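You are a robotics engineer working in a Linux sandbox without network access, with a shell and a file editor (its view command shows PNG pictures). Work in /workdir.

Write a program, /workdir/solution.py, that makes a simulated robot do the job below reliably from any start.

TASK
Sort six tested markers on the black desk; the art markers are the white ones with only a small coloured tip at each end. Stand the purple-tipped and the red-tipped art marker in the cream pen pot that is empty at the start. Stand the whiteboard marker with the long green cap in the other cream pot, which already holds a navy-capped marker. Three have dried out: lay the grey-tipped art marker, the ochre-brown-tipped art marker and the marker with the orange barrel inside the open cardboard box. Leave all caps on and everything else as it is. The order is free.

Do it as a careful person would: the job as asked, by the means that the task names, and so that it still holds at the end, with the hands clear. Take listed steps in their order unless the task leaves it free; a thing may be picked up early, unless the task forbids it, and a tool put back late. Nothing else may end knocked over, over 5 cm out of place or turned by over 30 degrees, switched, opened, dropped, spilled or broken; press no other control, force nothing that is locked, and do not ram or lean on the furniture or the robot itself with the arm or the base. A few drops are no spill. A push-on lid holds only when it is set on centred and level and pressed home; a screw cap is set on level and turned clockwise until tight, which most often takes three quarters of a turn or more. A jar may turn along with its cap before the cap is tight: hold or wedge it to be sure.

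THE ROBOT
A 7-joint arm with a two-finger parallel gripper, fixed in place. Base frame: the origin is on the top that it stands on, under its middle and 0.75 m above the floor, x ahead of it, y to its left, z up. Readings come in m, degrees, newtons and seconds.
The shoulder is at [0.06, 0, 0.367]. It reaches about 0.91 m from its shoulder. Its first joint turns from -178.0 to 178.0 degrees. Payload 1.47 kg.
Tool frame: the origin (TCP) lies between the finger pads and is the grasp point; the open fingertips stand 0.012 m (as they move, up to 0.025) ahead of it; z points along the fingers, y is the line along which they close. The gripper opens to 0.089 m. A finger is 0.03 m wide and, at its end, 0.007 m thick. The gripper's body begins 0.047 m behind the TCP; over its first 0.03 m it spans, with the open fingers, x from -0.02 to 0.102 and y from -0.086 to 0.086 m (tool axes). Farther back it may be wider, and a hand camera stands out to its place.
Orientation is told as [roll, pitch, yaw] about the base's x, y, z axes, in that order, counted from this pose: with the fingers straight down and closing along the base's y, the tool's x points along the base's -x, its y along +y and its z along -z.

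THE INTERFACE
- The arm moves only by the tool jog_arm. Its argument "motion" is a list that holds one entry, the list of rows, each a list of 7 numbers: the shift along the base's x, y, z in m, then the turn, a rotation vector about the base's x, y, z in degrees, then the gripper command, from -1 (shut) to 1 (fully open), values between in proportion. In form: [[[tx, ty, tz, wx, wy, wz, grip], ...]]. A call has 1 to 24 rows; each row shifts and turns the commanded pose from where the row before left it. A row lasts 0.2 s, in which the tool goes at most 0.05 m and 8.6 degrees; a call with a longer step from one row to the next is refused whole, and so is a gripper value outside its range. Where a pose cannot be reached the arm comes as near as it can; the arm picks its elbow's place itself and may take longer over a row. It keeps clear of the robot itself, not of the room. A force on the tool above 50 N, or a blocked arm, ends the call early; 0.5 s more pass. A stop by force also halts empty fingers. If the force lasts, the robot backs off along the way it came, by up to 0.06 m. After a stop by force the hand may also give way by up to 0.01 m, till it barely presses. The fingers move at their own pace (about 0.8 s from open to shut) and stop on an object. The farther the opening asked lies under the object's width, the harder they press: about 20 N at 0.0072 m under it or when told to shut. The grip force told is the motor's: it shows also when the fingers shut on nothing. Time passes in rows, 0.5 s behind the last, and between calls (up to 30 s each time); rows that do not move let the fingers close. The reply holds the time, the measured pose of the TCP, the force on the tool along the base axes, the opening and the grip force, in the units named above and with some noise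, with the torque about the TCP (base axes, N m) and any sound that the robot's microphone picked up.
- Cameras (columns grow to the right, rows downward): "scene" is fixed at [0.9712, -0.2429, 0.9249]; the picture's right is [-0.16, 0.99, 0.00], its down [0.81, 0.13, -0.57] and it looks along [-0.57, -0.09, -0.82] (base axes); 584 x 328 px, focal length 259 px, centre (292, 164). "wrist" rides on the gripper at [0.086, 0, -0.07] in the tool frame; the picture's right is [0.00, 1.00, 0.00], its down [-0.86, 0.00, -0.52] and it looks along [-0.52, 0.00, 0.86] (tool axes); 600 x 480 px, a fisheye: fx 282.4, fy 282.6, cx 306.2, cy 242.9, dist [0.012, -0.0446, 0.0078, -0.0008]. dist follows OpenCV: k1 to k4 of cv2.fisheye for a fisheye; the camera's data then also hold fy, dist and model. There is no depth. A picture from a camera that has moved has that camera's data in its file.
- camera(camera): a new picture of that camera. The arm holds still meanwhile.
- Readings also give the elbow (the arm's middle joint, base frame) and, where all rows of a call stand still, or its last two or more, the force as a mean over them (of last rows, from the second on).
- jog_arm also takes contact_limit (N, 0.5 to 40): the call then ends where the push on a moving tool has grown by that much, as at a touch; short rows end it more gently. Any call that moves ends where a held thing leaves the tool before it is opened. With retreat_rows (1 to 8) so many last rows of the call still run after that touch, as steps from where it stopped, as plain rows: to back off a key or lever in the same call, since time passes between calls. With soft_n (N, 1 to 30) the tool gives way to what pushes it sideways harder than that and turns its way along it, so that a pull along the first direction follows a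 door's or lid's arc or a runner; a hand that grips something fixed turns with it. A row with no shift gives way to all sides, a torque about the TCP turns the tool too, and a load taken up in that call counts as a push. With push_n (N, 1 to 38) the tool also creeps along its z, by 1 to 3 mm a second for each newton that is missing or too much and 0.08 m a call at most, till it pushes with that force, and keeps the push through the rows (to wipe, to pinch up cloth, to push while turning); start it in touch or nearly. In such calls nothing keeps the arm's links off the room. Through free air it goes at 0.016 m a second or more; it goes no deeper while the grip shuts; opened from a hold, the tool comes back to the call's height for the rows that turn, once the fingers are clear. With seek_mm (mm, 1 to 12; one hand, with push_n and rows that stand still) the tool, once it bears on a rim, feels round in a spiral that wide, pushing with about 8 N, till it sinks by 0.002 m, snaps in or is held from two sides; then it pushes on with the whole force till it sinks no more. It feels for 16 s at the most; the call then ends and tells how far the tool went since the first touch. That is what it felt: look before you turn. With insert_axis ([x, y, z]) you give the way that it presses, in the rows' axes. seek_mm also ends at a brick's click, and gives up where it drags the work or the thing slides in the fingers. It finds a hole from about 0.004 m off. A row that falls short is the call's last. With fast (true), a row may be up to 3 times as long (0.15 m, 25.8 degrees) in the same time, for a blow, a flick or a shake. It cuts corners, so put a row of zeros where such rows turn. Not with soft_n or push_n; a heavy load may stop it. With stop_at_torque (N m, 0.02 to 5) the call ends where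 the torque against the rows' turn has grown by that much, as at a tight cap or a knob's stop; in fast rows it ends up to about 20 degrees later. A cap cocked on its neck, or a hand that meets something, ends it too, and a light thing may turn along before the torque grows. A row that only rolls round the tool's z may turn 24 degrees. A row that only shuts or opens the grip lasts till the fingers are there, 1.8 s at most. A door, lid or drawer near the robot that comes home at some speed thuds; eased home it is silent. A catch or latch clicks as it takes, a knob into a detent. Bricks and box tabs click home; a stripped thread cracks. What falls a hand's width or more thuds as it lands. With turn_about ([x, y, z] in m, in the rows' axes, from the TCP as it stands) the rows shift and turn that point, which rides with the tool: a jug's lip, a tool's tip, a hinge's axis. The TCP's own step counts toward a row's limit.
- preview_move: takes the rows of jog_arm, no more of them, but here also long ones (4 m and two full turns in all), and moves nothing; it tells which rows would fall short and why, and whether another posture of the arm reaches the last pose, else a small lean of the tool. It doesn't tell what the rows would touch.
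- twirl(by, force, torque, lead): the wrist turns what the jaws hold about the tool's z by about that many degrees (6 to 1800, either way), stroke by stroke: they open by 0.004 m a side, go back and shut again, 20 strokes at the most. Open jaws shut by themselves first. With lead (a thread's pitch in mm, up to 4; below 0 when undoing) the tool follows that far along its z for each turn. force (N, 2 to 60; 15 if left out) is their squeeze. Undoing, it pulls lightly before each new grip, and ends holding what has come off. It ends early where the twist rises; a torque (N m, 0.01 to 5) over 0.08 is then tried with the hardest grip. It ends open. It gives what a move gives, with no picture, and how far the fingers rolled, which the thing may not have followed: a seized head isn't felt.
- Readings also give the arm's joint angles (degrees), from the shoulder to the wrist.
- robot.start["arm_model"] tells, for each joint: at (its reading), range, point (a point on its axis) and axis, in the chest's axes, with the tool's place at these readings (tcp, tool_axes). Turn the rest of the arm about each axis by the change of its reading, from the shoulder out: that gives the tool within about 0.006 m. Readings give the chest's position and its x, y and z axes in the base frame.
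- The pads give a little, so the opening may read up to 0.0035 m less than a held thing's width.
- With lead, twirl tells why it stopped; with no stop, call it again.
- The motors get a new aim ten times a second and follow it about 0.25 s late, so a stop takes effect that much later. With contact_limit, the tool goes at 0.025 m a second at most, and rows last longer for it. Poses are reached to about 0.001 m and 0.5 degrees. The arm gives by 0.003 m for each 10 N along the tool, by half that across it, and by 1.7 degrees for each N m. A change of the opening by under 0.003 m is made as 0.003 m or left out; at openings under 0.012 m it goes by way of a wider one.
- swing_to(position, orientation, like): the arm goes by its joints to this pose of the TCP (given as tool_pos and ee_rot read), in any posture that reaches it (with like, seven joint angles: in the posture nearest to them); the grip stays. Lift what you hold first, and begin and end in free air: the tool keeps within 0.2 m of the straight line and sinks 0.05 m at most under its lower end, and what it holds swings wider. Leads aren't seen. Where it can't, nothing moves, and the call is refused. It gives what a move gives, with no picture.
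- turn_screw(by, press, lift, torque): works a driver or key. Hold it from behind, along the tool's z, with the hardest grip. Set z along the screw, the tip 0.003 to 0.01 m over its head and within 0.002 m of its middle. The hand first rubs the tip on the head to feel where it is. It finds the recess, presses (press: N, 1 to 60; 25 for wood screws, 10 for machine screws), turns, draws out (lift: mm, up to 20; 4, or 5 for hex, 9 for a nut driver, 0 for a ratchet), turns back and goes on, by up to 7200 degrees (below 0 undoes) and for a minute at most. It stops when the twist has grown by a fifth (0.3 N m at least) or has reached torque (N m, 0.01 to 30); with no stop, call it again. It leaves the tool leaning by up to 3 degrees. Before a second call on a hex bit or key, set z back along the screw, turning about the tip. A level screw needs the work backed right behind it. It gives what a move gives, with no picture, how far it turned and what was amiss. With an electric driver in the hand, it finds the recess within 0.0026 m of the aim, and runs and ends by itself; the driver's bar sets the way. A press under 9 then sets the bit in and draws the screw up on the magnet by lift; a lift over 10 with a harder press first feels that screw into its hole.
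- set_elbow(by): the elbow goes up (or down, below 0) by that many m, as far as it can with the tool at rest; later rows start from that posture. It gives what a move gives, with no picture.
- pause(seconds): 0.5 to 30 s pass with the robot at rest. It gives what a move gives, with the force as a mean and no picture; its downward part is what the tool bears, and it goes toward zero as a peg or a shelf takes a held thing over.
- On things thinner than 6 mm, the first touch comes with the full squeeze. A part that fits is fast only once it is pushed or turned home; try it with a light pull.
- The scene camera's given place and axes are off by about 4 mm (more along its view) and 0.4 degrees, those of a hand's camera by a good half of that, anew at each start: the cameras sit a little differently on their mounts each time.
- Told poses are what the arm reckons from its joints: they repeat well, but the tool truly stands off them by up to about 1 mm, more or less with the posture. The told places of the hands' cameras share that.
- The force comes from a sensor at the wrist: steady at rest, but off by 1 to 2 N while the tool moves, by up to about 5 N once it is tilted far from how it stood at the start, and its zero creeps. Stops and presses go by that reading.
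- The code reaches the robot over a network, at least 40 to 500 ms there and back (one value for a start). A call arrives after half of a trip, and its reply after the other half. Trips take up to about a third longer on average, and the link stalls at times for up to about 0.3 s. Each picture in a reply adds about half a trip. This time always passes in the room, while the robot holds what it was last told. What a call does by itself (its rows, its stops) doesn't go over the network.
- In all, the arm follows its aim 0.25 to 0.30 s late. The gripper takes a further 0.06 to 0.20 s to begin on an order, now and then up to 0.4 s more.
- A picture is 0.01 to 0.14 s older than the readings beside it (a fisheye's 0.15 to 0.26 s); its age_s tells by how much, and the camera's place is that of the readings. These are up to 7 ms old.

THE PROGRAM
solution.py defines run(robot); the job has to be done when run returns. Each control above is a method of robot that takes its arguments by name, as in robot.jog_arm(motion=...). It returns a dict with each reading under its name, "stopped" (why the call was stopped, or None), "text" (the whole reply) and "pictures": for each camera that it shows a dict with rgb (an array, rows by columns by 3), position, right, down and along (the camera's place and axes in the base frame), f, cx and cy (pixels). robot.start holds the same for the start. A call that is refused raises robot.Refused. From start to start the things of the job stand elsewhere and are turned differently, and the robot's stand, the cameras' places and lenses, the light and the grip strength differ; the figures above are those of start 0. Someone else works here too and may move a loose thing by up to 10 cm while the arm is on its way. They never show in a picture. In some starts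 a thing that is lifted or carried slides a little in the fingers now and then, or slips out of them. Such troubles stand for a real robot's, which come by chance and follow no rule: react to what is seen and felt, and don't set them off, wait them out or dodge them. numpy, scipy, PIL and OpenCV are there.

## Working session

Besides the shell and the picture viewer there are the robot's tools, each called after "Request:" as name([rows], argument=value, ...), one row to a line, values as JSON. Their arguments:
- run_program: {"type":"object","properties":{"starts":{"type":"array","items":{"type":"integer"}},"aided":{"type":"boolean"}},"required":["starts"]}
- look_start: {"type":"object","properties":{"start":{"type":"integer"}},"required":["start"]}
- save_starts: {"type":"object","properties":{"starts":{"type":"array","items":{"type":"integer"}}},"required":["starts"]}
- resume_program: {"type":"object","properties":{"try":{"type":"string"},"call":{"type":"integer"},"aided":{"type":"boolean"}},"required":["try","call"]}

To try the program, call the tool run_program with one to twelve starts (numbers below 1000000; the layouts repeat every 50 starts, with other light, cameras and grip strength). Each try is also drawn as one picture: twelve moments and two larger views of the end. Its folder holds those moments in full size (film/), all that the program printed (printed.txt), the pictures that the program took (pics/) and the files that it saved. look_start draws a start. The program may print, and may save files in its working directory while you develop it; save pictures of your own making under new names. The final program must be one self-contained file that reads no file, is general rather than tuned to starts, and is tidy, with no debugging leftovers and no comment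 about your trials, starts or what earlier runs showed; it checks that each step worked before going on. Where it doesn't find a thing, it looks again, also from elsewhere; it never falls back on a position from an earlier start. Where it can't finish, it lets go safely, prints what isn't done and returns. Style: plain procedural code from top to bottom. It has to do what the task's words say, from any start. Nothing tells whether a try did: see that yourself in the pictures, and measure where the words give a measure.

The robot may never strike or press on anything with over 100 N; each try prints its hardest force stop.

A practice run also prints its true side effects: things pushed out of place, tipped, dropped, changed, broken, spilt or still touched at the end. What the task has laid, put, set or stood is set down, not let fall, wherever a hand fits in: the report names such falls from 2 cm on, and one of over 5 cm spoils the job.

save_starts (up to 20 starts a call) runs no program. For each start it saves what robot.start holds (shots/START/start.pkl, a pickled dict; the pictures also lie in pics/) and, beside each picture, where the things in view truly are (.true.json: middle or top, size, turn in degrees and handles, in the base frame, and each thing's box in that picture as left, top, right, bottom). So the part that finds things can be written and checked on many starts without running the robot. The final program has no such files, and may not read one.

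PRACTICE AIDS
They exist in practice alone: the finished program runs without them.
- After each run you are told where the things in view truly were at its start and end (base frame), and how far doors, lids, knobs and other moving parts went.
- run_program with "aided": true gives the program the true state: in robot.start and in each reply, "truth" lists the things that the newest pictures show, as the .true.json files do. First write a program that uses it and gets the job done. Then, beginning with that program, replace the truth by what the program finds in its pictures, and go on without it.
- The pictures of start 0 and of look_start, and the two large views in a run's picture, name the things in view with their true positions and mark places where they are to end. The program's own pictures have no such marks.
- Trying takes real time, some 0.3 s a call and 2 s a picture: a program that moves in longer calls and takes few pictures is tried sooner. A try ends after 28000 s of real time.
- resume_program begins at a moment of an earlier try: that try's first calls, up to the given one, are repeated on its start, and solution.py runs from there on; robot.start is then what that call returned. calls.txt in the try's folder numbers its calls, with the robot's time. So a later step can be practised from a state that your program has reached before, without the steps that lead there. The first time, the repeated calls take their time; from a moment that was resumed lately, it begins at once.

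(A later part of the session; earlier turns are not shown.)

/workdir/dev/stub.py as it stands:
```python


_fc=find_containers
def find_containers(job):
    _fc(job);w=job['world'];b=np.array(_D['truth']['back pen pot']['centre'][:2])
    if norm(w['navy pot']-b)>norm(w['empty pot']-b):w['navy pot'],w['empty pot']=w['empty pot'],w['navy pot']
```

View /workdir/view/a.png

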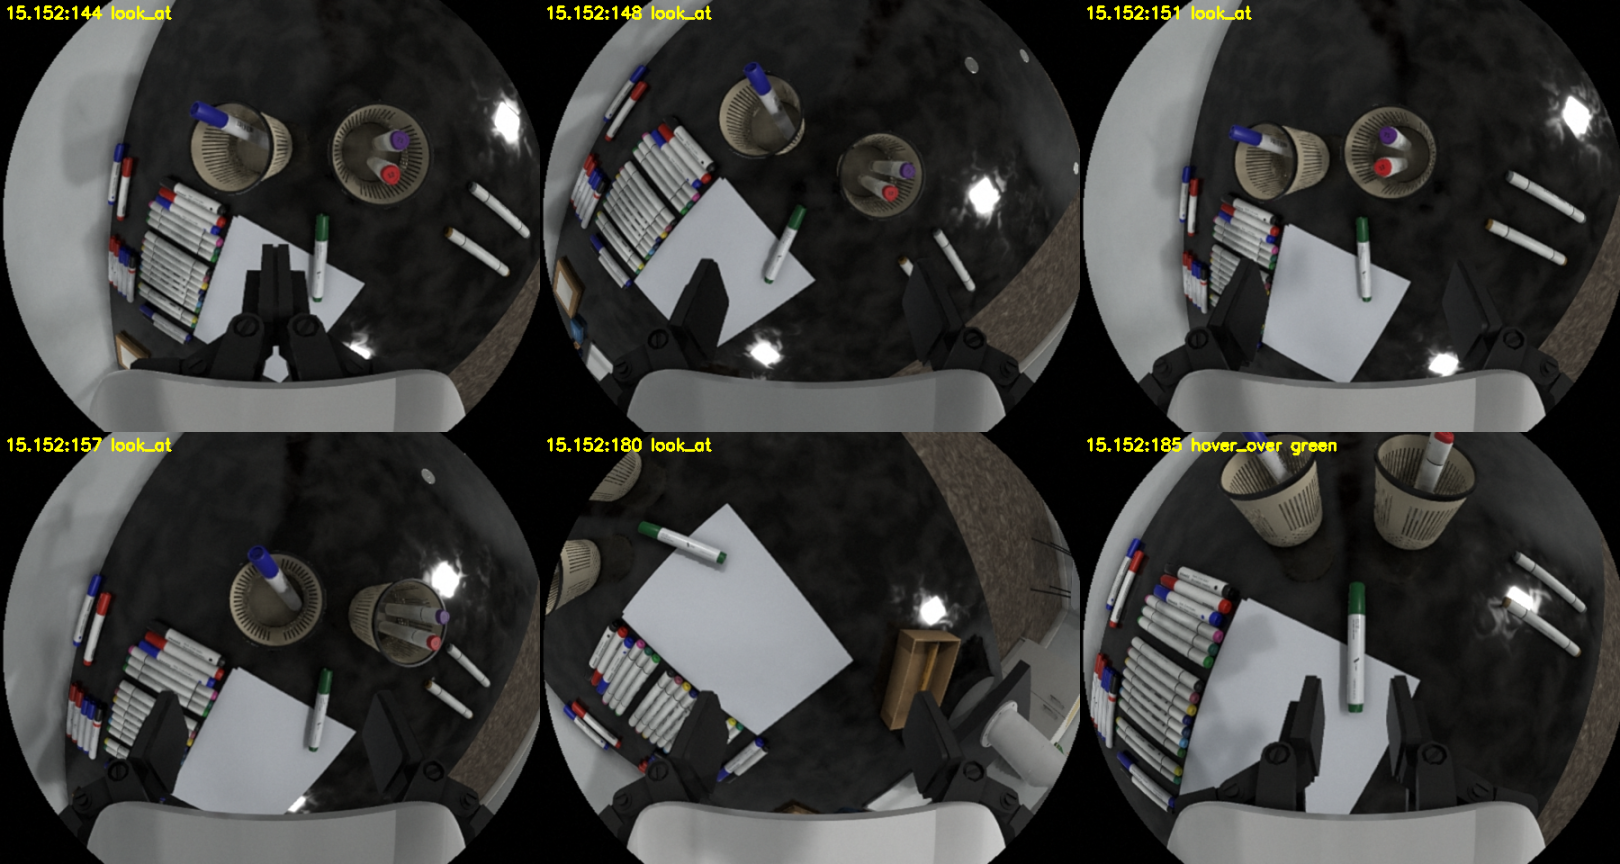

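```bash
cd /workdir; wc -l dev/parts/*; cat dev/build.sh; cat dev/parts/0_head* dev/parts/1_see*
```

```text
  111 dev/parts/0_head.py
  234 dev/parts/1_see.py
  129 dev/parts/2_find.py
  138 dev/parts/3_arm.py
  213 dev/parts/4_plan.py
   94 dev/parts/5_move.py
  185 dev/parts/6_know.py
  160 dev/parts/7_job.py
 1264 total
cd /workdir; cat dev/parts/*.py > dev/sol.py
case "$1" in
 dev) cat dev/sol.py dev/wrap.py > solution.py; [ -n "$2" ] && echo "_TROUBLE.update($2)" >> solution.py;;
 stub) cat dev/sol.py dev/stub.py dev/wrap.py > solution.py;;
 final) cp dev/sol.py solution.py;;
esac
"""Sort six markers on a desk into two pen pots and a cardboard box.

Things are found by fitting their known shapes to the camera pictures. Grips, set-down poses and
paths are searched with a model of the arm and the hand. Lengths are in metres and angles in
radians, in the base frame unless a name says otherwise. The desk top is the plane z = 0.
"""
import cv2
import numpy as np
from scipy.optimize import linear_sum_assignment
from scipy.spatial.transform import Rotation

# ---------------------------------------------------------------- the things of the job

GOALS = {'purple': 'empty pot', 'red': 'empty pot', 'green': 'navy pot',
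         'grey': 'box', 'brown': 'box', 'orange': 'box'}
POTS = ('empty pot', 'navy pot')

# A marker is kept as its two ends, the capped one last. 'body' is the stretch of the barrel and
# 'tips' are the coloured stretches, measured from the first end; 'hue' is the colour of the tips,
# or None for black.
ART = {'length': 0.151, 'radius': 0.0073, 'barrel': 'white', 'body': (0.006, 0.145),
       'tips': ((0.001, 0.004), (0.147, 0.150))}
MARKERS = {
    'purple': dict(ART, hue=(0.25, -0.50)),
    'red': dict(ART, hue=(1.05, 0.00)),
    'brown': dict(ART, hue=(0.25, 0.40)),
    'grey': dict(ART, hue=(0.00, 0.00)),
    'green': {'length': 0.132, 'radius': 0.008, 'barrel': 'white', 'body': (0.008, 0.098),
              'tips': ((0.002, 0.006), (0.103, 0.112), (0.118, 0.128)), 'hue': (-0.68, 0.50)},
    'orange': {'length': 0.147, 'radius': 0.008, 'barrel': 'orange', 'body': (0.008, 0.117),
               'tips': ((0.003, 0.004), (0.124, 0.128), (0.134, 0.140)), 'hue': None},
    'navy': {'length': 0.142, 'radius': 0.0085, 'barrel': 'white', 'body': (0.008, 0.105),
             'tips': ((0.002, 0.006), (0.110, 0.120), (0.126, 0.138)), 'hue': (0.00, -1.10)},
}

POT_HEIGHT, POT_FLOOR, POT_TOP_RADIUS, POT_FOOT_RADIUS = 0.113, 0.004, 0.0435, 0.0385
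BOX_HALF, BOX_HEIGHT, BOX_FLOOR, BOX_WALL = np.array([0.0875, 0.0525]), 0.045, 0.003, 0.003

UP = np.array([0.0, 0.0, 1.0])
RANDOM = np.random.default_rng(0)


# ---------------------------------------------------------------- small helpers

def dot(a, b):
    return np.einsum('...i,...i->...', a, b)


def norm(v):
    return np.sqrt(dot(v, v))


def unit(v):
    return v / (norm(v)[..., None] + 1e-12)


def vector(x, y, z):
    return np.stack(np.broadcast_arrays(x, y, z), -1)


def level(yaw):
    """The horizontal unit vector with this heading."""
    return vector(np.cos(yaw), np.sin(yaw), 0.0)


def ramp(x, zero, one):
    return np.clip((x - zero) / (one - zero), 0, 1)


def frame(first, second):
    """Orthonormal axes (as columns) that keep the first direction and come closest to the second."""
    third = unit(np.cross(first, second))
    return np.stack(np.broadcast_arrays(first, np.cross(third, first), third), -1)


def carried(position, axes, points):
    """Points given in the tool frame, in the base frame."""
    return position[..., None, :] + points @ np.swapaxes(axes, -1, -2)


def shortfall(room, wanted):
    """A cost that is 0 with the wanted room to spare, 1 with half of it and 16 with none."""
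    lack = 2 * np.maximum(1 - room / wanted, 0)
    return np.minimum(lack ** 4, 32 * lack)


def search(cost, low, high, count=400, rounds=10, seeds=None):
    """Minimise a vectorised cost within bounds by resampling ever closer round the best trials."""
    low, high = np.asarray(low, float), np.asarray(high, float)
    trials = RANDOM.uniform(low, high, (2 * count, len(low)))
    if seeds is not None:
        trials = np.vstack([np.clip(seeds, low, high), trials])
    costs = cost(trials)
    for spread in np.geomspace(0.15, 0.008, rounds):
        best = np.argsort(costs)[:max(count // 20, 4)]
        steps = RANDOM.normal(size=(count, len(low))) * RANDOM.uniform(0.2, 1, (count, 1))
        fresh = np.clip(trials[RANDOM.choice(best, count)] + spread * (high - low) * steps, low, high)
        trials, costs = np.vstack([trials[best], fresh]), np.concatenate([costs[best], cost(fresh)])
    return trials[np.argmin(costs)], costs.min()


def polish(score, poses, spans):
    """Improve many poses at once, one coordinate after the other, in ever finer steps."""
    for share in (1, 0.4, 0.15, 0.05):
        for step in share * np.diag(spans)[np.nonzero(spans)]:
            trials = poses[:, None] + np.linspace(-1, 1, 11)[:, None] * step
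            scores = score(trials.reshape(-1, len(spans))).reshape(len(poses), -1)
            poses = trials[np.arange(len(poses)), scores.argmax(1)]
    return poses, scores.max(1)


# ---------------------------------------------------------------- pictures

def white_of(picture):
    """The colour that white things have in this camera."""
    pixels = picture['rgb'].reshape(-1, 3).astype(float)
    least, most = pixels.min(1), pixels.max(1)
    neutral = (most < 250) & (most - least < 0.25 * most)
    bright = np.percentile(least[neutral], 97)
    white = np.median(pixels[neutral & (least > 0.75 * bright)], 0)
    return white * bright / white.mean()


def hue_of(rgb):
    """Red over green and green over blue, relative to the brightness."""
    return -np.diff(rgb, axis=-1) / (rgb.mean(-1, keepdims=True) + 0.05)


def make_view(picture, white, balls=()):
    """A picture with one map per material; glare and what the hand or these balls hide are NaN."""
    raw = picture['rgb']
    rgb = cv2.GaussianBlur(raw.astype(np.float32), (0, 0), 0.6) / white.astype(np.float32)
    hue = hue_of(cv2.GaussianBlur(rgb, (0, 0), 0.8))
    glare = cv2.morphologyEx((raw.min(2) > 240).astype(np.uint8), cv2.MORPH_OPEN, np.ones((4, 4)))
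    blind = cv2.dilate(glare, np.ones((5, 5)))
    for centre, radius in balls:
        cv2.circle(blind, np.rint(pixels_of(picture, centre)).astype(int).tolist(), int(radius / pixel_size(picture, centre)), 1, -1)
    blind = blind > 0
    if 'dist' in picture:
        rows, columns = np.indices(blind.shape)
        blind |= (rows > 418) | (np.hypot(columns - picture['cx'], rows - picture['cy']) > 295)
    rgb[blind] = np.nan
    light, red, yellow = rgb.mean(2), hue[..., 0], hue[..., 1]
    cream = ramp(yellow, 0.03, 0.08) * ramp(yellow, 0.30, 0.22) * ramp(red, 0.17, 0.11) * ramp(red, -0.03, 0.02)
    card = ramp(yellow, 0.13, 0.22) * ramp(red, 0.12, 0.20) * ramp(red, 0.60, 0.45)
    return dict(picture, rgb=rgb, light=light, yellow=yellow, white=np.minimum(rgb.min(2), 1.1),
                orange=np.clip(rgb[..., 0] - 1.6 * rgb[..., 2], 0, 1) * ramp(yellow, 0.1, 0.3) * 2,
                cream=cream * ramp(light, 0.15, 0.45), card=card * ramp(light, 0.07, 0.18))


def pixels_of(view, points):
    """Where points lie in the picture, as columns and rows."""
    rays = points - view['position']
    x, y, z = rays @ view['right'], rays @ view['down'], rays @ view['along']
    if 'dist' in view:
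        off = np.hypot(x, y) + 1e-9
        angle = np.minimum(np.arctan2(off, z), 1.3)
        scale = angle * np.polyval([*view['dist'][::-1], 1], angle ** 2) / off
    else:
        scale = 1 / np.maximum(z, 0.01)
    return view['cx'] + view['f'] * x * scale, view['cy'] + view.get('fy', view['f']) * y * scale


def sample(view, key, points):
    """The values of a map where the points appear."""
    columns, rows = (c.reshape(len(points), -1).astype(np.float32) for c in pixels_of(view, points))
    values = cv2.remap(view[key], columns, rows, cv2.INTER_LINEAR, borderValue=(np.nan,) * 4)
    return values.reshape(points.shape[:-1] + view[key].shape[2:])


def seen_mean(values, share=0.6):
    """The mean of each trial's visible samples, lowered when less than that share is visible."""
    values = values.reshape(len(values), -1)
    return np.nansum(values, 1) / np.maximum(np.isfinite(values).sum(1), share * values.shape[1])


def pixel_size(view, points):
    return norm(points - view['position']) / view['f']


def edge_step(view, key, points, outward, wide):
    """How much a map falls across an outline, taken both closely and more widely."""
    near = 1.2 * pixel_size(view, points)[..., None]
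    steps = [sample(view, key, points - d * outward) - sample(view, key, points + d * outward)
             for d in (near, np.maximum(wide, 1.5 * near))]
    return (steps[0] + steps[1]) / 2


# ---------------------------------------------------------------- how well a shape fits a view

def pot_score(view, places):
    """How well a pot fits at these places: cream inside its dark rim, and cream up to its outline."""
    foot = vector(places[:, 0], places[:, 1], 0.0)[:, None]
    outward = level(np.arange(24) * np.pi / 12)
    rim = foot + POT_TOP_RADIUS * outward + (POT_HEIGHT - 0.003) * UP
    across = unit(np.cross(np.cross(UP, outward), rim - view['position']))
    across *= np.sign(dot(across, outward))[..., None]
    inside = rim - (0.004 + 1.2 * pixel_size(view, rim))[..., None] * across
    darker = 1 - sample(view, 'light', rim) / (sample(view, 'light', inside) + 0.03)
    ring = seen_mean(ramp(darker, 0, 0.7) * ramp(sample(view, 'cream', inside), 0.05, 0.5), 0.5)

    to_camera = view['position'] - foot
    facing = np.arctan2(to_camera[..., 1], to_camera[..., 0])
    taper = (POT_TOP_RADIUS - POT_FOOT_RADIUS) / POT_HEIGHT
    limb = np.arccos(np.minimum((POT_FOOT_RADIUS + taper * view['position'][2]) / (norm(to_camera[..., :2]) + 1e-6), 1))
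    steps = np.linspace(-1, 1, 14)
    outward = level(facing + np.hstack([0.8 * limb * steps[::2], limb * np.sign(steps), np.pi + (np.pi - limb) * steps]))
    heights = np.hstack([np.full(7, 0.002), 0.1 * np.abs(steps), np.full(14, POT_HEIGHT - 0.004)])
    wall = foot + (POT_FOOT_RADIUS + taper * heights[:, None]) * outward + heights[:, None] * UP
    edges = edge_step(view, 'cream', wall, outward, 0.006)
    side_shown = ramp(limb[:, 0], 0.5, 1.1)
    outline = (side_shown * seen_mean(edges[:, :21], 0.4) + 0.7 * seen_mean(edges[:, 21:], 0.4)) / (side_shown + 0.7)
    return np.sqrt(np.maximum(outline, 0) * (0.1 + 0.9 * ring))


def box_points(poses, local):
    """Points given in the box's own frame, for each pose (x, y, yaw)."""
    long, across = level(poses[:, 2])[:, None], level(poses[:, 2] + np.pi / 2)[:, None]
    middle = vector(poses[:, 0], poses[:, 1], 0.0)[:, None]
    return middle + local[..., :1] * long + local[..., 1:2] * across + local[..., 2:] * UP


def box_score(view, poses):
    """Cardboard inside the outline of the box and none outside."""
    long, short = np.linspace(-0.85, 0.85, 7), np.linspace(-0.75, 0.75, 5)
    local = np.vstack([vector(long, side, 0.0) for side in (-1, 1)] + [vector(side, short, 0.0) for side in (-1, 1)])
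    foot = box_points(poses, local * [*BOX_HALF, 0])
    outward = box_points(poses * [0, 0, 1], np.trunc(local))
    from_outside = dot(view['position'] - foot, outward) > 0
    outline = foot + np.where(from_outside, 0, BOX_HEIGHT)[..., None] * UP
    edges = seen_mean(edge_step(view, 'card', outline, outward, 0.005), 0.5)
    beyond = seen_mean(np.hstack([sample(view, 'card', outline + off * outward) for off in (0.01, 0.018)]), 0.3)
    filled = seen_mean(sample(view, 'card', box_points(poses, local * [0.05, 0.02, 0] + BOX_HEIGHT * UP)), 0.3)
    return (edges - beyond) * ramp(filled, 0.02, 0.15)


def marker_score(view, name, ends):
    """How well a marker's barrel fits between these ends: its flanks and where it stops."""
    kind = MARKERS[name]
    key, radius, (first, last) = kind['barrel'], kind['radius'], kind['body']
    along = unit(ends[:, 1] - ends[:, 0])[:, None]
    axis = ends[:, :1] + np.append(np.linspace(first + 0.004, last - 0.004, 12), [first, last])[:, None] * along
    side = unit(np.cross(along, axis - view['position']))
    barrel = sample(view, key, axis[:, :12])
    scale = np.maximum(seen_mean(barrel, 0.3), 0.3)[:, None] / 2
    flanks = [edge_step(view, key, axis[:, :12] + 0.9 * radius * s, s, 0.003) for s in (side[:, :12], -side[:, :12])]
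    skin = axis[:, 12:] + radius * np.cross(along, side[:, 12:])
    stops = edge_step(view, key, skin, along * [[-1], [1]], 0.004)
    outline = 0.65 * seen_mean(np.tanh(np.hstack(flanks) / scale)) + 0.35 * seen_mean(np.tanh(stops / scale), 0.7)
    return seen_mean(ramp(barrel, 0.15, 0.35)) * outline


def tip_colours(view, name, ends):
    """The colours found at three places on each coloured stretch of a marker."""
    kind = MARKERS[name]
    along = unit(ends[:, 1] - ends[:, 0])[:, None]
    axis = ends[:, :1] + np.concatenate([np.linspace(*stretch, 3) for stretch in kind['tips']])[:, None] * along
    facing = np.cross(along, unit(np.cross(along, axis - view['position'])))
    return sample(view, 'rgb', axis + 0.5 * kind['radius'] * facing).reshape(len(ends), -1, 3, 3)


def hue_match(name, hues):
    """How far hues are those of a marker's tips, from 0 to 1. Blur may have paled them."""
    wanted = np.array(MARKERS[name]['hue'])
    if not wanted.any():
        return ramp(norm(hues), 0.20, 0.11)
    return ramp(norm(hues) / norm(wanted), 0.2, 0.5) * ramp(dot(unit(hues), unit(wanted)), 0.80, 0.93)


def tip_score(view, name, ends):
    """How well the colour of a marker's tips is found at these ends."""
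    colours = tip_colours(view, name, ends)
    if MARKERS[name]['hue'] is None:
        return seen_mean(ramp(colours.mean(-1), 0.4, 0.2), 0.7)
    hues = hue_of(colours)
    strongest = np.take_along_axis(hues, np.nan_to_num(norm(hues)).argmax(2)[..., None, None], 2)
    return seen_mean(hue_match(name, strongest), 0.7)


def solitude(view, ends):
    """Whether markers lie by themselves (1) or in a close row with others (0)."""
    axis = ends[:, :1] + np.linspace(0.25, 0.75, 4)[:, None] * (ends[:, 1:] - ends[:, :1])
    aside = np.linspace(0.012, 0.045, 12)[:, None, None] * np.cross(UP, unit(ends[:, 1] - ends[:, 0]))[:, None, None]
    white = np.maximum(seen_mean(sample(view, 'white', axis)), 0.5)[:, None, None]
    taken = [seen_mean(ramp(sample(view, 'white', axis[:, None] + side) / white, 0.3, 0.7), 0.3) for side in (aside, -aside)]
    return ramp(np.minimum(*taken), 0.45, 0.25)


def round_about(view, points, toward, radius):
    """Five points on the half circle round each point that faces this way in the picture."""
    axes = frame(unit(points - view['position']), toward + 0.001 * view['right'])
    turns = np.linspace(-1.5, 1.5, 5)[:, None]
    return points + radius * (np.cos(turns) * axes[..., 1] + np.sin(turns) * axes[..., 2])


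def standing_score(view, name, foot, top):
    """How well a marker fits in a pot, seen from above: a coloured top, and a barrel paler than the pot."""
    radius, along = MARKERS[name]['radius'], unit(top - foot)[:, None]
    head = top[:, None] - 0.002 * along
    on, over, beyond = (seen_mean(hue_match(name, hue_of(sample(view, 'rgb', round_about(view, head, along, size * radius)))))
                        for size in (-0.55, 0.55, 1.4))
    axis = foot[:, None] + np.linspace(0.008, 0.095, 10)[:, None] * along
    side = unit(np.cross(along + 0.001 * view['right'], axis - view['position']))
    flanks = seen_mean(np.hstack([edge_step(view, 'pale', axis + radius * s, s, 0.004) for s in (side, -side)]))
    past_foot = seen_mean(sample(view, 'pale', round_about(view, foot[:, None], -along, 1.4 * radius)))
    barrel = 0.4 * flanks + 0.35 * seen_mean(sample(view, 'pale', axis)) + 0.25 * (1 - past_foot)
    return ((on + over) / 2 - 0.6 * beyond) * (0.4 + 0.6 * barrel)


def lying(name, poses, floor):
    """The ends of a lying marker at each pose: x, y, heading and a shift along it."""
    x, y, heading, shift = poses.T
    stations = shift[:, None] + np.array([-0.5, 0.5]) * MARKERS[name]['length']
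    return vector(x, y, floor + MARKERS[name]['radius'])[:, None] + stations[..., None] * level(heading)[:, None]


def turned_round(name, ends):
    """The ends that a marker would have with its barrel in the same place but its cap on the other side."""
    barrel_middle = ends[0] + np.mean(MARKERS[name]['body']) * unit(ends[1] - ends[0])
    return 2 * barrel_middle - ends


def bars_in(view, key, middle, span, count):
    """Poses (x, y, yaw) of the clearest marker-wide bars of a map, seen from above."""
    step = 0.002
    ticks = np.arange(-span, span, step)
    top = np.nan_to_num(sample(view, key, vector(middle[0] + ticks, middle[1] + ticks[:, None], 0.008)))
    size, centre = top.shape, ((len(ticks) - 1) / 2,) * 2
    yaws, strengths = np.arange(0, np.pi, np.pi / 36), []
    for yaw in yaws:
        turn = cv2.getRotationMatrix2D(centre, np.degrees(yaw), 1)
        lines = cv2.blur(cv2.warpAffine(top, turn, size), (45, 1))
        core, gaps = cv2.blur(lines, (1, 3)), cv2.erode(lines, np.ones((4, 1)))
        bar = core - np.maximum(np.roll(gaps, 5, 0), np.roll(gaps, -5, 0))
        strengths.append(cv2.warpAffine(bar, turn, size, flags=cv2.WARP_INVERSE_MAP | cv2.INTER_LINEAR))
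    strength, heading, bars = np.max(strengths, 0), yaws[np.argmax(strengths, 0)], []
    while not bars or len(bars) < count and strength.max() > 0.05:
        row, column = np.unravel_index(strength.argmax(), size)
        yaw = heading[row, column]
        bars.append([middle[0] + ticks[column], middle[1] + ticks[row], yaw])
        reach = np.array([np.cos(yaw), np.sin(yaw)]) * 0.06 / step
        cv2.line(strength, *(np.rint([column, row] + s * reach).astype(int).tolist() for s in (-1, 1)), 0, 7)
    return bars
```

```bash
cd /workdir; cat dev/parts/2_find*
```

```text
# ---------------------------------------------------------------- finding things in a view

def places_showing(view, key, middle, span, height, share):
    """The points of a grid on the desk above which this map is strong enough."""
    grid = middle[:2] + np.mgrid[-span:span:0.008, -span:span:0.008].reshape(2, -1).T
    ring = vector(grid[:, 0], grid[:, 1], height)[:, None] + np.linspace(0.015, 0.038, 8)[:, None] * level(2.4 * np.arange(8))
    return grid[np.concatenate([seen_mean(sample(view, key, part), 0.3) for part in np.array_split(ring, 4)]) > share]


def best_fits(score, poses, spans, count, apart):
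    """The best few of these poses, each polished and with its score, the best first."""
    if not len(poses):
        return []
    scores = np.concatenate([score(part) for part in np.array_split(poses, len(poses) // 4000 + 1)])
    seeds = []
    for _ in range(count):
        near = norm(poses[:, :2] - poses[scores.argmax(), :2]) < apart
        seeds.extend(poses[near][np.argsort(-scores[near])[:8]])
        scores[near] = -1
    fits = []
    for pose, value in sorted(zip(*polish(score, np.array(seeds), spans)), key=lambda fit: -fit[1]):
        if all(norm(pose[:2] - other[:2]) > apart for other, _ in fits):
            fits.append((pose, value))
    return fits


def pots_in(view, middle, span):
    places = places_showing(view, 'cream', middle, span, 0.1, 0.15)
    return best_fits(lambda trials: pot_score(view, trials), places, [0.01, 0.01], 5, 0.08)


def boxes_in(view, middle, span):
    places = places_showing(view, 'card', middle, span, 0.04, 0.1)
    poses = np.vstack([np.c_[places, np.full(len(places), yaw)] for yaw in np.arange(18) * np.pi / 18])
    return best_fits(lambda trials: box_score(view, trials), poses, [0.01, 0.01, 0.12], 3, 0.1)


def barrels_in(view, name, middle, span, floor):
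    """The ends and scores of barrels like this marker's that lie round about the middle, the best first."""
    bars = bars_in(view, MARKERS[name]['barrel'], middle, span, int(120 * span))

    def score(poses):
        return marker_score(view, name, lying(name, poses, floor))

    shifts = np.arange(-0.06, 0.061, 0.003)
    seeds = np.array([[[x, y, yaw + half, shift] for shift in shifts] for x, y, yaw in bars for half in (0, np.pi)])
    scores = score(seeds.reshape(-1, 4)).reshape(len(seeds), -1)
    seeds = seeds[np.arange(len(seeds)), scores.argmax(1)][np.argsort(-scores.max(1))[:24]]
    poses, scores = polish(score, seeds, [0.003, 0.003, 0.06, 0.005])
    order = np.argsort(-scores)
    return lying(name, poses[order], floor), scores[order]


def in_box(box, points):
    return (np.abs((points - middle_of(box)) @ frame(level(box[2]), UP))[..., ::2] < BOX_HALF + 0.002).all(-1)


def marker_in(view, name, middle, span, box):
    """The ends of the best match for a loose marker on the desk round about the middle, and its score."""
    ends, scores = barrels_in(view, name, middle, span, 0.0)
    scores = scores * tip_score(view, name, ends) * solitude(view, ends) * ~in_box(box, ends.mean(1))
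    return ends[scores.argmax()], scores.max()


def boxed_in(view, name, box):
    """The ends of each barrel like this marker's that lies flat in the box. Its shadow spoils the tips' colours."""
    found = []
    for ends, score in zip(*barrels_in(view, name, box, 0.1, BOX_FLOOR)):
        if score > 0.55 and in_box(box, ends).all() and all(distance_to(name, other, ends.mean(0)) > 0.002 for other in found):
            found.append(ends)
    return found


def held_in(view, name, position, axes, expected):
    """Where a held marker is in the tool frame: as expected, unless it has clearly slid or turned between the pads."""
    along = unit(expected[1] - expected[0])
    pivot = expected[0] + dot([0, 0, 0.018] - expected[0], along) * along

    def ends_for(changes):
        slide, turn, sink, aside = changes.T
        ends = expected - pivot + slide[:, None, None] * along
        ends = ends @ Rotation.from_rotvec(np.outer(turn, [0, -1, 0])).as_matrix()
        return ends + pivot + sink[:, None, None] * np.cross(along, [0, 1, 0]) + aside[:, None, None] * [0, 1, 0]

    def cost(changes):
        ends = carried(position, axes, ends_for(changes))
        return (0.05 * norm(changes / [0.03, 0.3, 0.006, 0.01])
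                - marker_score(view, name, ends) - 0.3 * tip_score(view, name, ends))

    slightly, widely = np.array([[0.004, 0.015, 0.002, 0.004], [0.04, 0.6, 0.003, 0.004]])
    (_, as_expected), (change, as_changed) = search(cost, -slightly, slightly, count=250), search(cost, -widely, widely)
    if as_changed < min(as_expected - 0.11, -0.4):
        return ends_for(change[None])[0] - [0, change[3], 0]
    return expected


def cap_in_front(view, ends):
    """Whether black goes on beyond the front of a held orange barrel; None unless something paler lies behind it."""
    along = unit(ends[1] - ends[0]) * np.sign(dot(ends[0] - ends[1], view['down']))
    first, last = MARKERS['orange']['body']
    middle = (ends + turned_round('orange', ends)).mean(0) / 2
    stretch = middle + ((last - first) / 2 + np.linspace(0.016, 0.024, 5))[:, None] * along
    view = dict(view, behind=np.maximum(view['card'], ramp(view['light'], 0.3, 0.4)))
    offsets = np.array([-0.012, -0.005, -0.0025, 0, 0.0025, 0.005, 0.012])[:, None, None] * view['right']
    left, *on, right = seen_mean(sample(view, 'behind', stretch + offsets))
    if np.mean(on) > 0.75:
        return False
    return True if np.mean(on) < 0.5 and min(left, right) > 0.6 else None


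def standing_in(view, name, pot):
    """The foot and the top of a marker that stands in a pot, upright or leaning on the rim, and its score."""
    lining = np.append(pot, 0.06) + 0.035 * level(np.arange(40.0))
    cream = max(np.median(np.nan_to_num(sample(view, 'yellow', lining))), 0.06)
    view = dict(view, pale=ramp(view['yellow'], 0.95 * cream, 0.5 * cream) * ramp(view['light'], 0.08, 0.2))

    def ends_for(trials):
        foot = vector(*(pot + trials[:, :2]).T, POT_FLOOR + 0.002)
        return foot, foot + MARKERS[name]['length'] * unit(vector(*(trials[:, 2:] - trials[:, :2]).T, POT_HEIGHT))

    def cost(trials):
        through_wall = np.maximum(norm(trials[:, :2]) - 0.031, 0) + np.maximum(norm(trials[:, 2:]) - 0.037, 0)
        unsupported = np.minimum(norm(trials[:, 2:] - trials[:, :2]), np.abs(norm(trials[:, 2:]) - 0.034))
        return 30 * through_wall + 4 * unsupported - standing_score(view, name, *ends_for(trials))

    best, value = search(cost, np.full(4, -0.038), np.full(4, 0.038), count=1000)
    return np.vstack(ends_for(best[None])), -value
```

```bash
cd /workdir; cat dev/parts/3_arm* dev/parts/4_plan*
```

```text
# ---------------------------------------------------------------- the arm and the room it needs

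SHOULDER = np.array([0.06, 0.0, 0.367])
UPPER_ARM, FOREARM, HAND = np.array([[0.0525, 0, 0.293], [-0.0775, 0, 0.3425], [-0.076, 0, 0.2468]])
LOWEST_JOINTS, HIGHEST_JOINTS = np.radians([[-175, -116, -175, 0, -175, -80, -175], [175, 118, 175, 176, 175, 125, 175]])
CAMERA_PLACE, CAMERA_PITCH = np.array([0.086, 0.0, -0.07]), np.radians(31)
WIDE_OPEN, PICK_OPENING, FINGER_REACH, FINGER_HALF = 0.089, 0.032, 0.025, 0.015

# Balls that cover a finger (behind its tip, off its face, radius) and the hand (x, y, z, radius).
FINGER_BALLS = np.array([[0.0035, 0.0035, 0.0035], [0.009, 0.0035, 0.0035], [0.017, 0.007, 0.007], [0.027, 0.007, 0.007],
                         [0.037, 0.007, 0.007], [0.050, 0.013, 0.009], [0.061, 0.024, 0.010], [0.072, 0.040, 0.013]])
HAND_BALLS = np.array([[0, y, z, r] for y in (-0.028, 0, 0.028) for z, r in ((-0.073, 0.033), (-0.10, 0.038), (-0.135, 0.042))]
                      + [[0.093, 0, -0.082, 0.029], [0.062, 0, -0.108, 0.018], [-0.043, 0, -0.102, 0.030],
                         [0, 0, -0.18, 0.05], [0, 0, -0.225, 0.056], [0, 0, -0.27, 0.056]])


def chain_of(joints):
    """The elbow, the wrist, the TCP and the tool's axes for each set of joint angles."""
    upper = Rotation.from_euler('ZYZ', joints[:, :3])
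    fore = upper * Rotation.from_euler('Y', joints[:, 3:4])
    hand = fore * Rotation.from_euler('ZY', joints[:, 4:6])
    elbow = SHOULDER + upper.apply(UPPER_ARM)
    wrist = elbow + fore.apply(FOREARM)
    return elbow, wrist, wrist + hand.apply(HAND), (hand * Rotation.from_euler('Z', joints[:, 6:] + np.pi)).as_matrix()


def angle_about(axis, start, end):
    return np.arctan2(dot(axis, np.cross(start, end)), dot(start, end))


def joints_for(position, axes):
    """The easiest elbow-up posture for each tool pose, and how strained it is."""
    fingers = axes[:, None, :, 2]
    flange = position[:, None] - HAND[2] * fingers
    sides = frame(fingers, SHOULDER - flange)
    swivel = np.radians([0, 3, -3, 7, -7, 12, -12, 20, -20, 32, -32, 48, -48, 70, -70, 95, -95, 125, -125, 160, -160, 180])
    offset = np.cos(swivel)[:, None] * sides[..., 1] + np.sin(swivel)[:, None] * sides[..., 2]
    wrist_axis, span = np.cross(fingers, offset), flange - HAND[0] * offset - SHOULDER
    upper, fore, stretch = norm(UPPER_ARM), norm(FOREARM), norm(span)
    lift = np.arccos(np.clip((upper ** 2 + stretch ** 2 - fore ** 2) / (2 * upper * stretch), -1, 1))
    dip = np.arccos(np.clip((fore ** 2 + stretch ** 2 - upper ** 2) / (2 * fore * stretch), -1, 1))
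    upper_angle = (lift + np.arctan(UPPER_ARM[0] / UPPER_ARM[2]))[..., None]
    fore_angle = (dip - np.arctan(FOREARM[0] / FOREARM[2]))[..., None]
    line, toward, aside = np.moveaxis(frame(unit(span), wrist_axis), -1, 0)
    lean = -(dot(line, wrist_axis) / dot(toward, wrist_axis))[..., None] / np.tan(fore_angle)
    under = np.clip(lean, -1, 1) * toward - np.sqrt(np.maximum(1 - lean ** 2, 0)) * aside * np.sign(aside[..., 2:])
    upper_axis = np.cos(upper_angle) * line - np.sin(upper_angle) * under
    fore_axis = np.cos(fore_angle) * line + np.sin(fore_angle) * under
    elbow_axis = np.cross(line, under)
    shoulder_axis = unit(np.cross(UP, upper_axis))
    shoulder_axis *= np.sign(dot(shoulder_axis, elbow_axis))[..., None]
    joints = np.stack([angle_about(UP, np.array([0.0, 1.0, 0.0]), shoulder_axis),
                       angle_about(shoulder_axis, UP, upper_axis),
                       angle_about(upper_axis, shoulder_axis, elbow_axis),
                       (upper_angle + fore_angle)[..., 0],
                       angle_about(fore_axis, elbow_axis, wrist_axis),
                       angle_about(wrist_axis, fore_axis, fingers),
                       angle_about(fingers, -wrist_axis, axes[:, None, :, 1])], -1)
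    elbow = SHOULDER + upper * (np.cos(lift)[..., None] * line - np.sin(lift)[..., None] * under)
    strain = (shortfall(upper + fore + 0.002 - stretch, 0.012) + shortfall(1 - np.abs(lean[..., 0]), 0.05)
              + shortfall(np.minimum(joints - LOWEST_JOINTS, HIGHEST_JOINTS - joints), 0.3).sum(-1)
              + shortfall(elbow[..., 0] - 0.03, 0.04) + 0.5 * (1 + under[..., 2])
              + 0.15 * (joints[..., 2] ** 2 + joints[..., 4] ** 2) + joints[..., 2] ** 4 + (joints[..., 4] / 1.3) ** 4)
    best = np.arange(len(joints)), strain.argmin(1)
    return joints[best], strain[best]


def arm_balls(joints, opening):
    """Centres and radii of balls that cover the fingers, the hand and the forearm."""
    elbow, wrist, position, axes = chain_of(joints)
    behind, off, radius = FINGER_BALLS.T
    fingers = [np.c_[x * (FINGER_HALF - radius), y * (opening / 2 + off), FINGER_REACH - behind, radius]
               for x in (-1, 0, 1) for y in (-1, 1)]
    balls = np.vstack(fingers + [HAND_BALLS])
    forearm = wrist[:, None] + np.linspace(0, 1, 5)[:, None] * (elbow - wrist)[:, None]
    return np.hstack([carried(position, axes, balls[:, :3]), forearm]), np.append(balls[:, 3], np.full(5, 0.065))


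def marker_balls(name, ends):
    radius = MARKERS[name]['radius']
    stations = np.linspace(radius, MARKERS[name]['length'] - radius, 13)[:, None]
    return ends[..., :1, :] + stations * unit(ends[..., 1:, :] - ends[..., :1, :]), radius


def outside(*excesses):
    """The signed distance from a solid, from how far a point lies beyond each of its bounds."""
    return np.sqrt(sum(np.maximum(e, 0) ** 2 for e in excesses)) + np.minimum(np.max(excesses, 0), 0)


def distance_to(name, place, points):
    """How far points are from the walls of a pot or of the box, or from a marker."""
    if name in POTS:
        wall = np.interp(points[..., 2], [0, POT_HEIGHT], [POT_FOOT_RADIUS, POT_TOP_RADIUS])
        return outside(np.abs(norm(points[..., :2] - place) - wall) - 0.002, points[..., 2] - POT_HEIGHT)
    if name == 'box':
        local = np.abs((points - [*place[:2], 0]) @ frame(level(place[2]), UP))[..., ::2] - BOX_HALF + BOX_WALL / 2
        return outside(np.abs(outside(local[..., 0], local[..., 1])) - BOX_WALL / 2, points[..., 2] - BOX_HEIGHT)
    along = unit(place[1] - place[0])
    stations = np.clip(dot(points - place[0], along), 0.004, MARKERS[name]['length'] - 0.004)
    return norm(points - place[0] - stations[..., None] * along) - MARKERS[name]['radius']


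def room_for(world, centres, radii, ignore=None):
    """The least gap between each trial's balls and the robot's stand or the things on the desk."""
    x, y, z = np.moveaxis(centres, -1, 0)
    gaps = np.minimum(outside(np.abs(x) - 0.143, np.abs(y - 0.04) - 0.175, z - 0.107), np.hypot(x + 0.085, y - 0.16) - 0.035)
    low = z - radii < 0.22
    for name, place in world.items():
        near = low & (norm(centres[..., :2] - middle_of(place)[:2]) - radii < 0.16)
        if name != ignore and near.any():
            gaps[near] = np.minimum(gaps[near], distance_to(name, place, centres[near]))
    return (gaps - radii).min(-1)


def middle_of(place):
    """The point on the desk under the middle of a thing."""
    return np.append(np.atleast_2d(place)[:, :2].mean(0), 0.0)


def crowding(job, centres, radii, margin, floor=0.0, ignore=None):
    """A cost for an arm that comes too near to things, the desk, its own column or the unseen room."""
    heights = centres[..., 2] - radii
    fingers = radii < 0.015
    column = outside(norm(centres[:, :-4, :2] - SHOULDER[:2]) - 0.075, centres[:, :-4, 2] - 0.45) - radii[:-4]
    beyond = (centres[:, ~fingers, :2] @ job['fence'][:, :2].T + job['fence'][:, 2]).max(-1) + radii[~fingers]
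    return (shortfall(room_for(job['world'], centres, radii, ignore), margin)
            + shortfall(heights[:, fingers].min(1) - floor + 0.002, margin / 2)
            + shortfall(heights[:, ~fingers].min(1) - 0.015, 0.02)
            + shortfall(column.min(1), 0.03) + shortfall(0.24 - beyond.max(1), 0.05))


def fence_round(points):
    """The edges of the area that these points span. The arm keeps close to it, away from walls."""
    corners = np.array(points)[:, None, :2] + 0.001 * level(np.arange(8) * np.pi / 4)[:, :2]
    normals = level(np.arange(16) * np.pi / 8)[:, :2]
    return np.c_[normals, -(corners.reshape(-1, 2) @ normals.T).max(0)]


# ---------------------------------------------------------------- choosing poses

FEASIBLE = 14.0
PICK_LIFT, TRAVEL_MARGIN, CLOSE_MARGIN = 0.125, 0.04, 0.008
LONGEST_SWING = np.radians([40, 40, 40, 40, 70, 70, 90])


def present_joints(job):
    return np.radians(job['reading']['joint angles'])


def travel_cost(job, joints):
    """The cost of passing through these postures with what the hand holds."""
    cost = crowding(job, *arm_balls(joints, job['opening']), TRAVEL_MARGIN, 0.05, job['held'])
    if job['held']:
        centres, radius = marker_balls(job['held'], carried(*chain_of(joints)[2:], job['in hand']))
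        room = np.minimum(room_for(job['world'], centres, radius, job['held']), centres[..., 2].min(1) - 0.03)
        cost += shortfall(room, TRAVEL_MARGIN)
    return cost


def stroke_cost(job, position, axes, lift, opening, floor, ignore):
    """The cost of coming straight down to a tool pose from `lift` above it."""
    (joints, strain), (top_joints, top_strain) = joints_for(position, axes), joints_for(position + lift, axes)
    centres, radii = arm_balls(joints, opening)
    crowded = [crowding(job, centres + share * lift[..., None, :], radii, CLOSE_MARGIN, floor, ignore)
               for share in (0, 0.15, 0.5, 1)]
    return np.maximum(strain, top_strain) + np.max(crowded, 0) + shortfall(3 - np.abs(joints - top_joints)[:, 3:].max(1), 1.5)


def grip_pose(name, ends, grips):
    """Tool poses for grips: the tilt along the marker and the distance from its second end.

    The first end points to the camera's side, and the fingertips stop just short of the surface.
    """
    tilt, station = grips[:, :1], grips[:, 1:]
    along, above, _ = frame(unit(ends[0] - ends[1]), UP).T
    fingers, camera_side = np.sin(tilt) * along - np.cos(tilt) * above, np.cos(tilt) * along + np.sin(tilt) * above
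    depth = MARKERS[name]['radius'] - 0.001
    corner = -0.011 * np.clip(tilt / 0.35, -1, 1)
    reach = FINGER_REACH - (depth - (FINGER_HALF - np.abs(corner)) * np.sin(np.abs(tilt))) / np.cos(tilt)
    position = ends[1] + station * along - corner * camera_side - reach * fingers
    return position, np.stack([camera_side, np.cross(fingers, camera_side), fingers], -1)


def grip_bounds(name, goal):
    length = MARKERS[name]['length']
    if goal in POTS:
        return [0.45, 0.016], [0.95, 0.034]
    return [-0.35, 0.3 * length], [0.8, 0.7 * length]


def grip_cost(job, name, goal, ends, grips):
    position, axes = grip_pose(name, ends, grips)
    tilt, station = (0.7, 0.025) if goal in POTS else (0.1, MARKERS[name]['length'] / 2)
    liking = ((grips - [tilt, station]) / [0.5, 0.03]) ** 2
    return liking.sum(1) + stroke_cost(job, position, axes, PICK_LIFT * UP, PICK_OPENING, 0.0, name)


def rest_bounds(goal, half):
    """Bounds for the settings of `rest_pose`, with the hand's heading in one half of the circle."""
    if goal in POTS:
        return [-0.028, -0.028, half - 1.7, 0, -0.028, -0.028], [0.028, 0.028, half + 1.7, 0.03, 0.028, 0.028]
    if goal == 'box':
        return [-0.002, -0.04, half - 0.04, 0, -0.8], [0.002, 0.04, half + 0.04, 0.04, 0.8]
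    return [-0.06, -0.06, half - 1.7, 0, -0.3], [0.06, 0.06, half + 1.7, 0.02, 0.3]


def rest_pose(job, name, goal, in_hand, settings):
    """The tool pose that holds a marker at its goal, and the lift that leads down to it.

    Settings are two offsets from the goal's middle, a heading, the gap left under the marker, and
    either its offsets at a pot's rim or the hand's roll about a lying marker.
    """
    heading, gap = settings[:, 2], settings[:, 3:4]
    if goal in POTS:
        in_hand = np.where((norm(in_hand[:, 0]) > norm(in_hand[:, 1]))[:, None, None], in_hand, in_hand[:, ::-1])
        along = unit(vector(*(settings[:, 4:] - settings[:, :2]).T, POT_HEIGHT))
        first = vector(*(job['world'][goal] + settings[:, :2]).T, POT_FLOOR + 0.001) + gap * along
        across, lift = level(heading), (0.18 - gap) * along
    else:
        x, y, yaw = job['world']['box'] if goal == 'box' else job['picked at'][name]
        along, roll = level(yaw + heading), settings[:, 4:]
        middle = [x, y, floor_of(goal) + MARKERS[name]['radius']] + settings[:, :1] * level(yaw) + settings[:, 1:2] * level(yaw + np.pi / 2)
        first = middle + gap * UP - along * MARKERS[name]['length'] / 2
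        across = np.cross(UP, along) * np.sign(in_hand[:, 0, :1] - in_hand[:, 1, :1])
        across, lift = np.cos(roll) * across + np.sin(roll) * UP, (0.10 - gap) * UP
    axes = frame(along, across) @ np.swapaxes(frame(unit(in_hand[:, 1] - in_hand[:, 0]), np.array([0.0, 1.0, 0.0])), 1, 2)
    return first - np.einsum('nij,nj->ni', axes, in_hand[:, 0]), axes, lift


def floor_of(goal):
    return BOX_FLOOR if goal == 'box' else 0.0


def release_opening(name):
    return 2 * MARKERS[name]['radius'] + 0.006


def rest_cost(job, name, goal, in_hand, settings):
    position, axes, lift = rest_pose(job, name, goal, in_hand, settings)
    centres, radius = marker_balls(name, carried(position, axes, in_hand))
    room = np.min([room_for(job['world'], centres + share * lift[:, None], radius, name) for share in (0, 0.2, 0.45)], 0)
    cost = (stroke_cost(job, position, axes, lift, release_opening(name), floor_of(goal), name)
            + (settings[:, 3] / 0.011) ** 2)
    more_to_come = sum(GOALS[other] == goal and other not in job['inside'] for other in GOALS) > 1
    if goal in POTS:
        return cost + shortfall(room, 0.014) + (norm(settings[:, 4:] - settings[:, :2]) / 0.05) ** 2
    if goal == 'box':
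        return cost + shortfall(room, 0.008) + (settings[:, 4] / 0.6) ** 2 + more_to_come * (0.04 - np.abs(settings[:, 1])) / 0.015
    return cost + shortfall(room, 0.025) + (norm(settings[:, :2]) / 0.04) ** 2


def plan_rest(job, name, goal):
    """The best settings to put the held marker down at a goal, and their cost."""
    in_hand = job['in hand'][None]
    return min((search(lambda settings: rest_cost(job, name, goal, in_hand, settings), *rest_bounds(goal, half))
                for half in (0, np.pi)), key=lambda plan: plan[1])


def plan_grip(job, name, goal):
    """The grip that best serves both picking a marker up and putting it at its goal.

    Returns which way round the marker is taken (1 or -1), the grip and the cost.
    """
    plans = []
    for way, half in ((1, 0), (1, np.pi), (-1, 0), (-1, np.pi)):
        ends = job['world'][name][::way]

        def cost(trials):
            position, axes = grip_pose(name, ends, trials[:, :2])
            in_hand = (ends - position[:, None]) @ axes
            return grip_cost(job, name, goal, ends, trials[:, :2]) + rest_cost(job, name, goal, in_hand, trials[:, 2:])

        best, total = search(cost, *np.hstack([grip_bounds(name, goal), rest_bounds(goal, half)]), count=200)
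        plans.append((way, best[:2], total + 1.5 * (name == 'green' and way < 0)))
    return min(plans, key=lambda plan: plan[2])


def rake_pose(name, ends, tilt, pull):
    """Tool poses that lean out over a marker with the fingertips on its far side, drawn in by `pull`."""
    outward = unit(np.cross(ends[1] - ends[0], UP))
    outward *= np.sign(dot(outward, ends.mean(0) - SHOULDER))
    tilt, pull = np.reshape(tilt, (-1, 1)), np.reshape(pull, (-1, 1))
    fingers, camera_side = np.sin(tilt) * outward - np.cos(tilt) * UP, np.cos(tilt) * outward + np.sin(tilt) * UP
    beyond = MARKERS[name]['radius'] / np.cos(tilt) + 0.005 * np.tan(tilt) - pull
    edge = middle_of(ends) + beyond * outward + 0.002 * UP
    position = edge + FINGER_HALF * camera_side - FINGER_REACH * fingers
    return position, np.stack([camera_side, np.cross(fingers, camera_side), fingers], -1), outward


def plan_rake(job, name):
    """The tilt, the gap behind the marker and the pull that bring it within easy reach, and the cost."""
    ends = job['world'][name]

    def cost(trials):
        tilt, gap, pull = trials.T
        position, axes, outward = rake_pose(name, ends, tilt, -gap)
        drawn = ends - pull[:, None, None] * outward
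        room = np.min([room_for(job['world'], *marker_balls(name, ends + share * (drawn - ends)), name)
                       for share in (0.25, 0.5, 0.75, 1)], 0)
        too_far = np.maximum(norm(drawn.mean(1)[:, :2] - SHOULDER[:2]) - 0.68, 0)
        return (0.3 * stroke_cost(job, position, axes, 0.06 * UP - 0.01 * outward, PICK_OPENING, 0.0, name) + tilt ** 2
                + shortfall(gap + 0.004, 0.012) + shortfall(room, 0.02) + (too_far / 0.04) ** 2 + pull)

    return search(cost, [0.1, 0.0, 0.03], [1.0, 0.008, 0.18], count=200)


def plan_look(job, target, distance, slant, like):
    """A tool pose whose camera sees the target from about that far and slant, in a posture near `like`.

    The target shows beside a held marker, but behind the orange one, whose cap is told against it.
    """
    raised = 0.36 if job['held'] else 0.2
    aside = {None: 0.0, 'orange': 0.0}.get(job['held'], 0.32)

    def pose(trials):
        sight, pitch = unit(vector(trials[:, 0], trials[:, 1], -1.0)), CAMERA_PITCH - trials[:, 3]
        ray = unit(vector(-np.sin(pitch), aside * np.sign(trials[:, 5]), np.cos(pitch)))
        axes = frame(sight, level(trials[:, 2])) @ np.swapaxes(frame(ray, np.array([0.0, 1.0, 0.0])), 1, 2)
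        return target - trials[:, 4:5] * sight - axes @ CAMERA_PLACE, axes

    def cost(trials):
        joints, strain = joints_for(*pose(trials))
        liking = ((trials[:, [0, 1, 3, 4]] - [*slant[:2], raised, distance]) / [0.2, 0.2, 0.15, 0.2 * distance]) ** 2
        return strain + travel_cost(job, joints) + liking.sum(1) + 0.2 * ((joints - like) ** 2).sum(1)

    best, _ = search(cost, [-1.2, -1.2, -4, 0, 0.7 * distance, -1], [1.2, 1.2, 4, 0.45, 1.6 * distance, 1], count=200)
    return [part[0] for part in pose(best[None])]


def plan_path(job, goal):
    """Postures, each near the last, that lead to a goal posture through free air: straight there, or with a detour."""
    start = present_joints(job)

    def path(detours, legs):
        shares = np.linspace(0, 1, legs + 1)[1:, None]
        aside = ramp(np.minimum(shares, 1 - shares), 0, 0.2) * detours[:, None]
        return np.clip(start + shares * (goal - start) + aside, LOWEST_JOINTS, HIGHEST_JOINTS)

    def cost(detours):
        postures = path(detours, 25)
        return travel_cost(job, postures.reshape(-1, 7)).reshape(len(postures), -1).mean(1) + 0.3 * norm(detours)

    straight = np.zeros((1, 7))
    if (directly := cost(straight)[0]) > 0.1:
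        seeds = RANDOM.normal(size=(20, 7)) * np.linspace(0, 0.2, 20)[:, None]
        detour, value = search(cost, [-0.6, -0.6, -0.6, 0, -0.6, -0.6, -0.6], np.full(7, 0.6), count=50, seeds=seeds)
        if value < directly - 0.05:
            return path(detour[None], 5)[0]
    return path(straight, int((np.abs(goal - start) / LONGEST_SWING).max()) + 1)[0]
```

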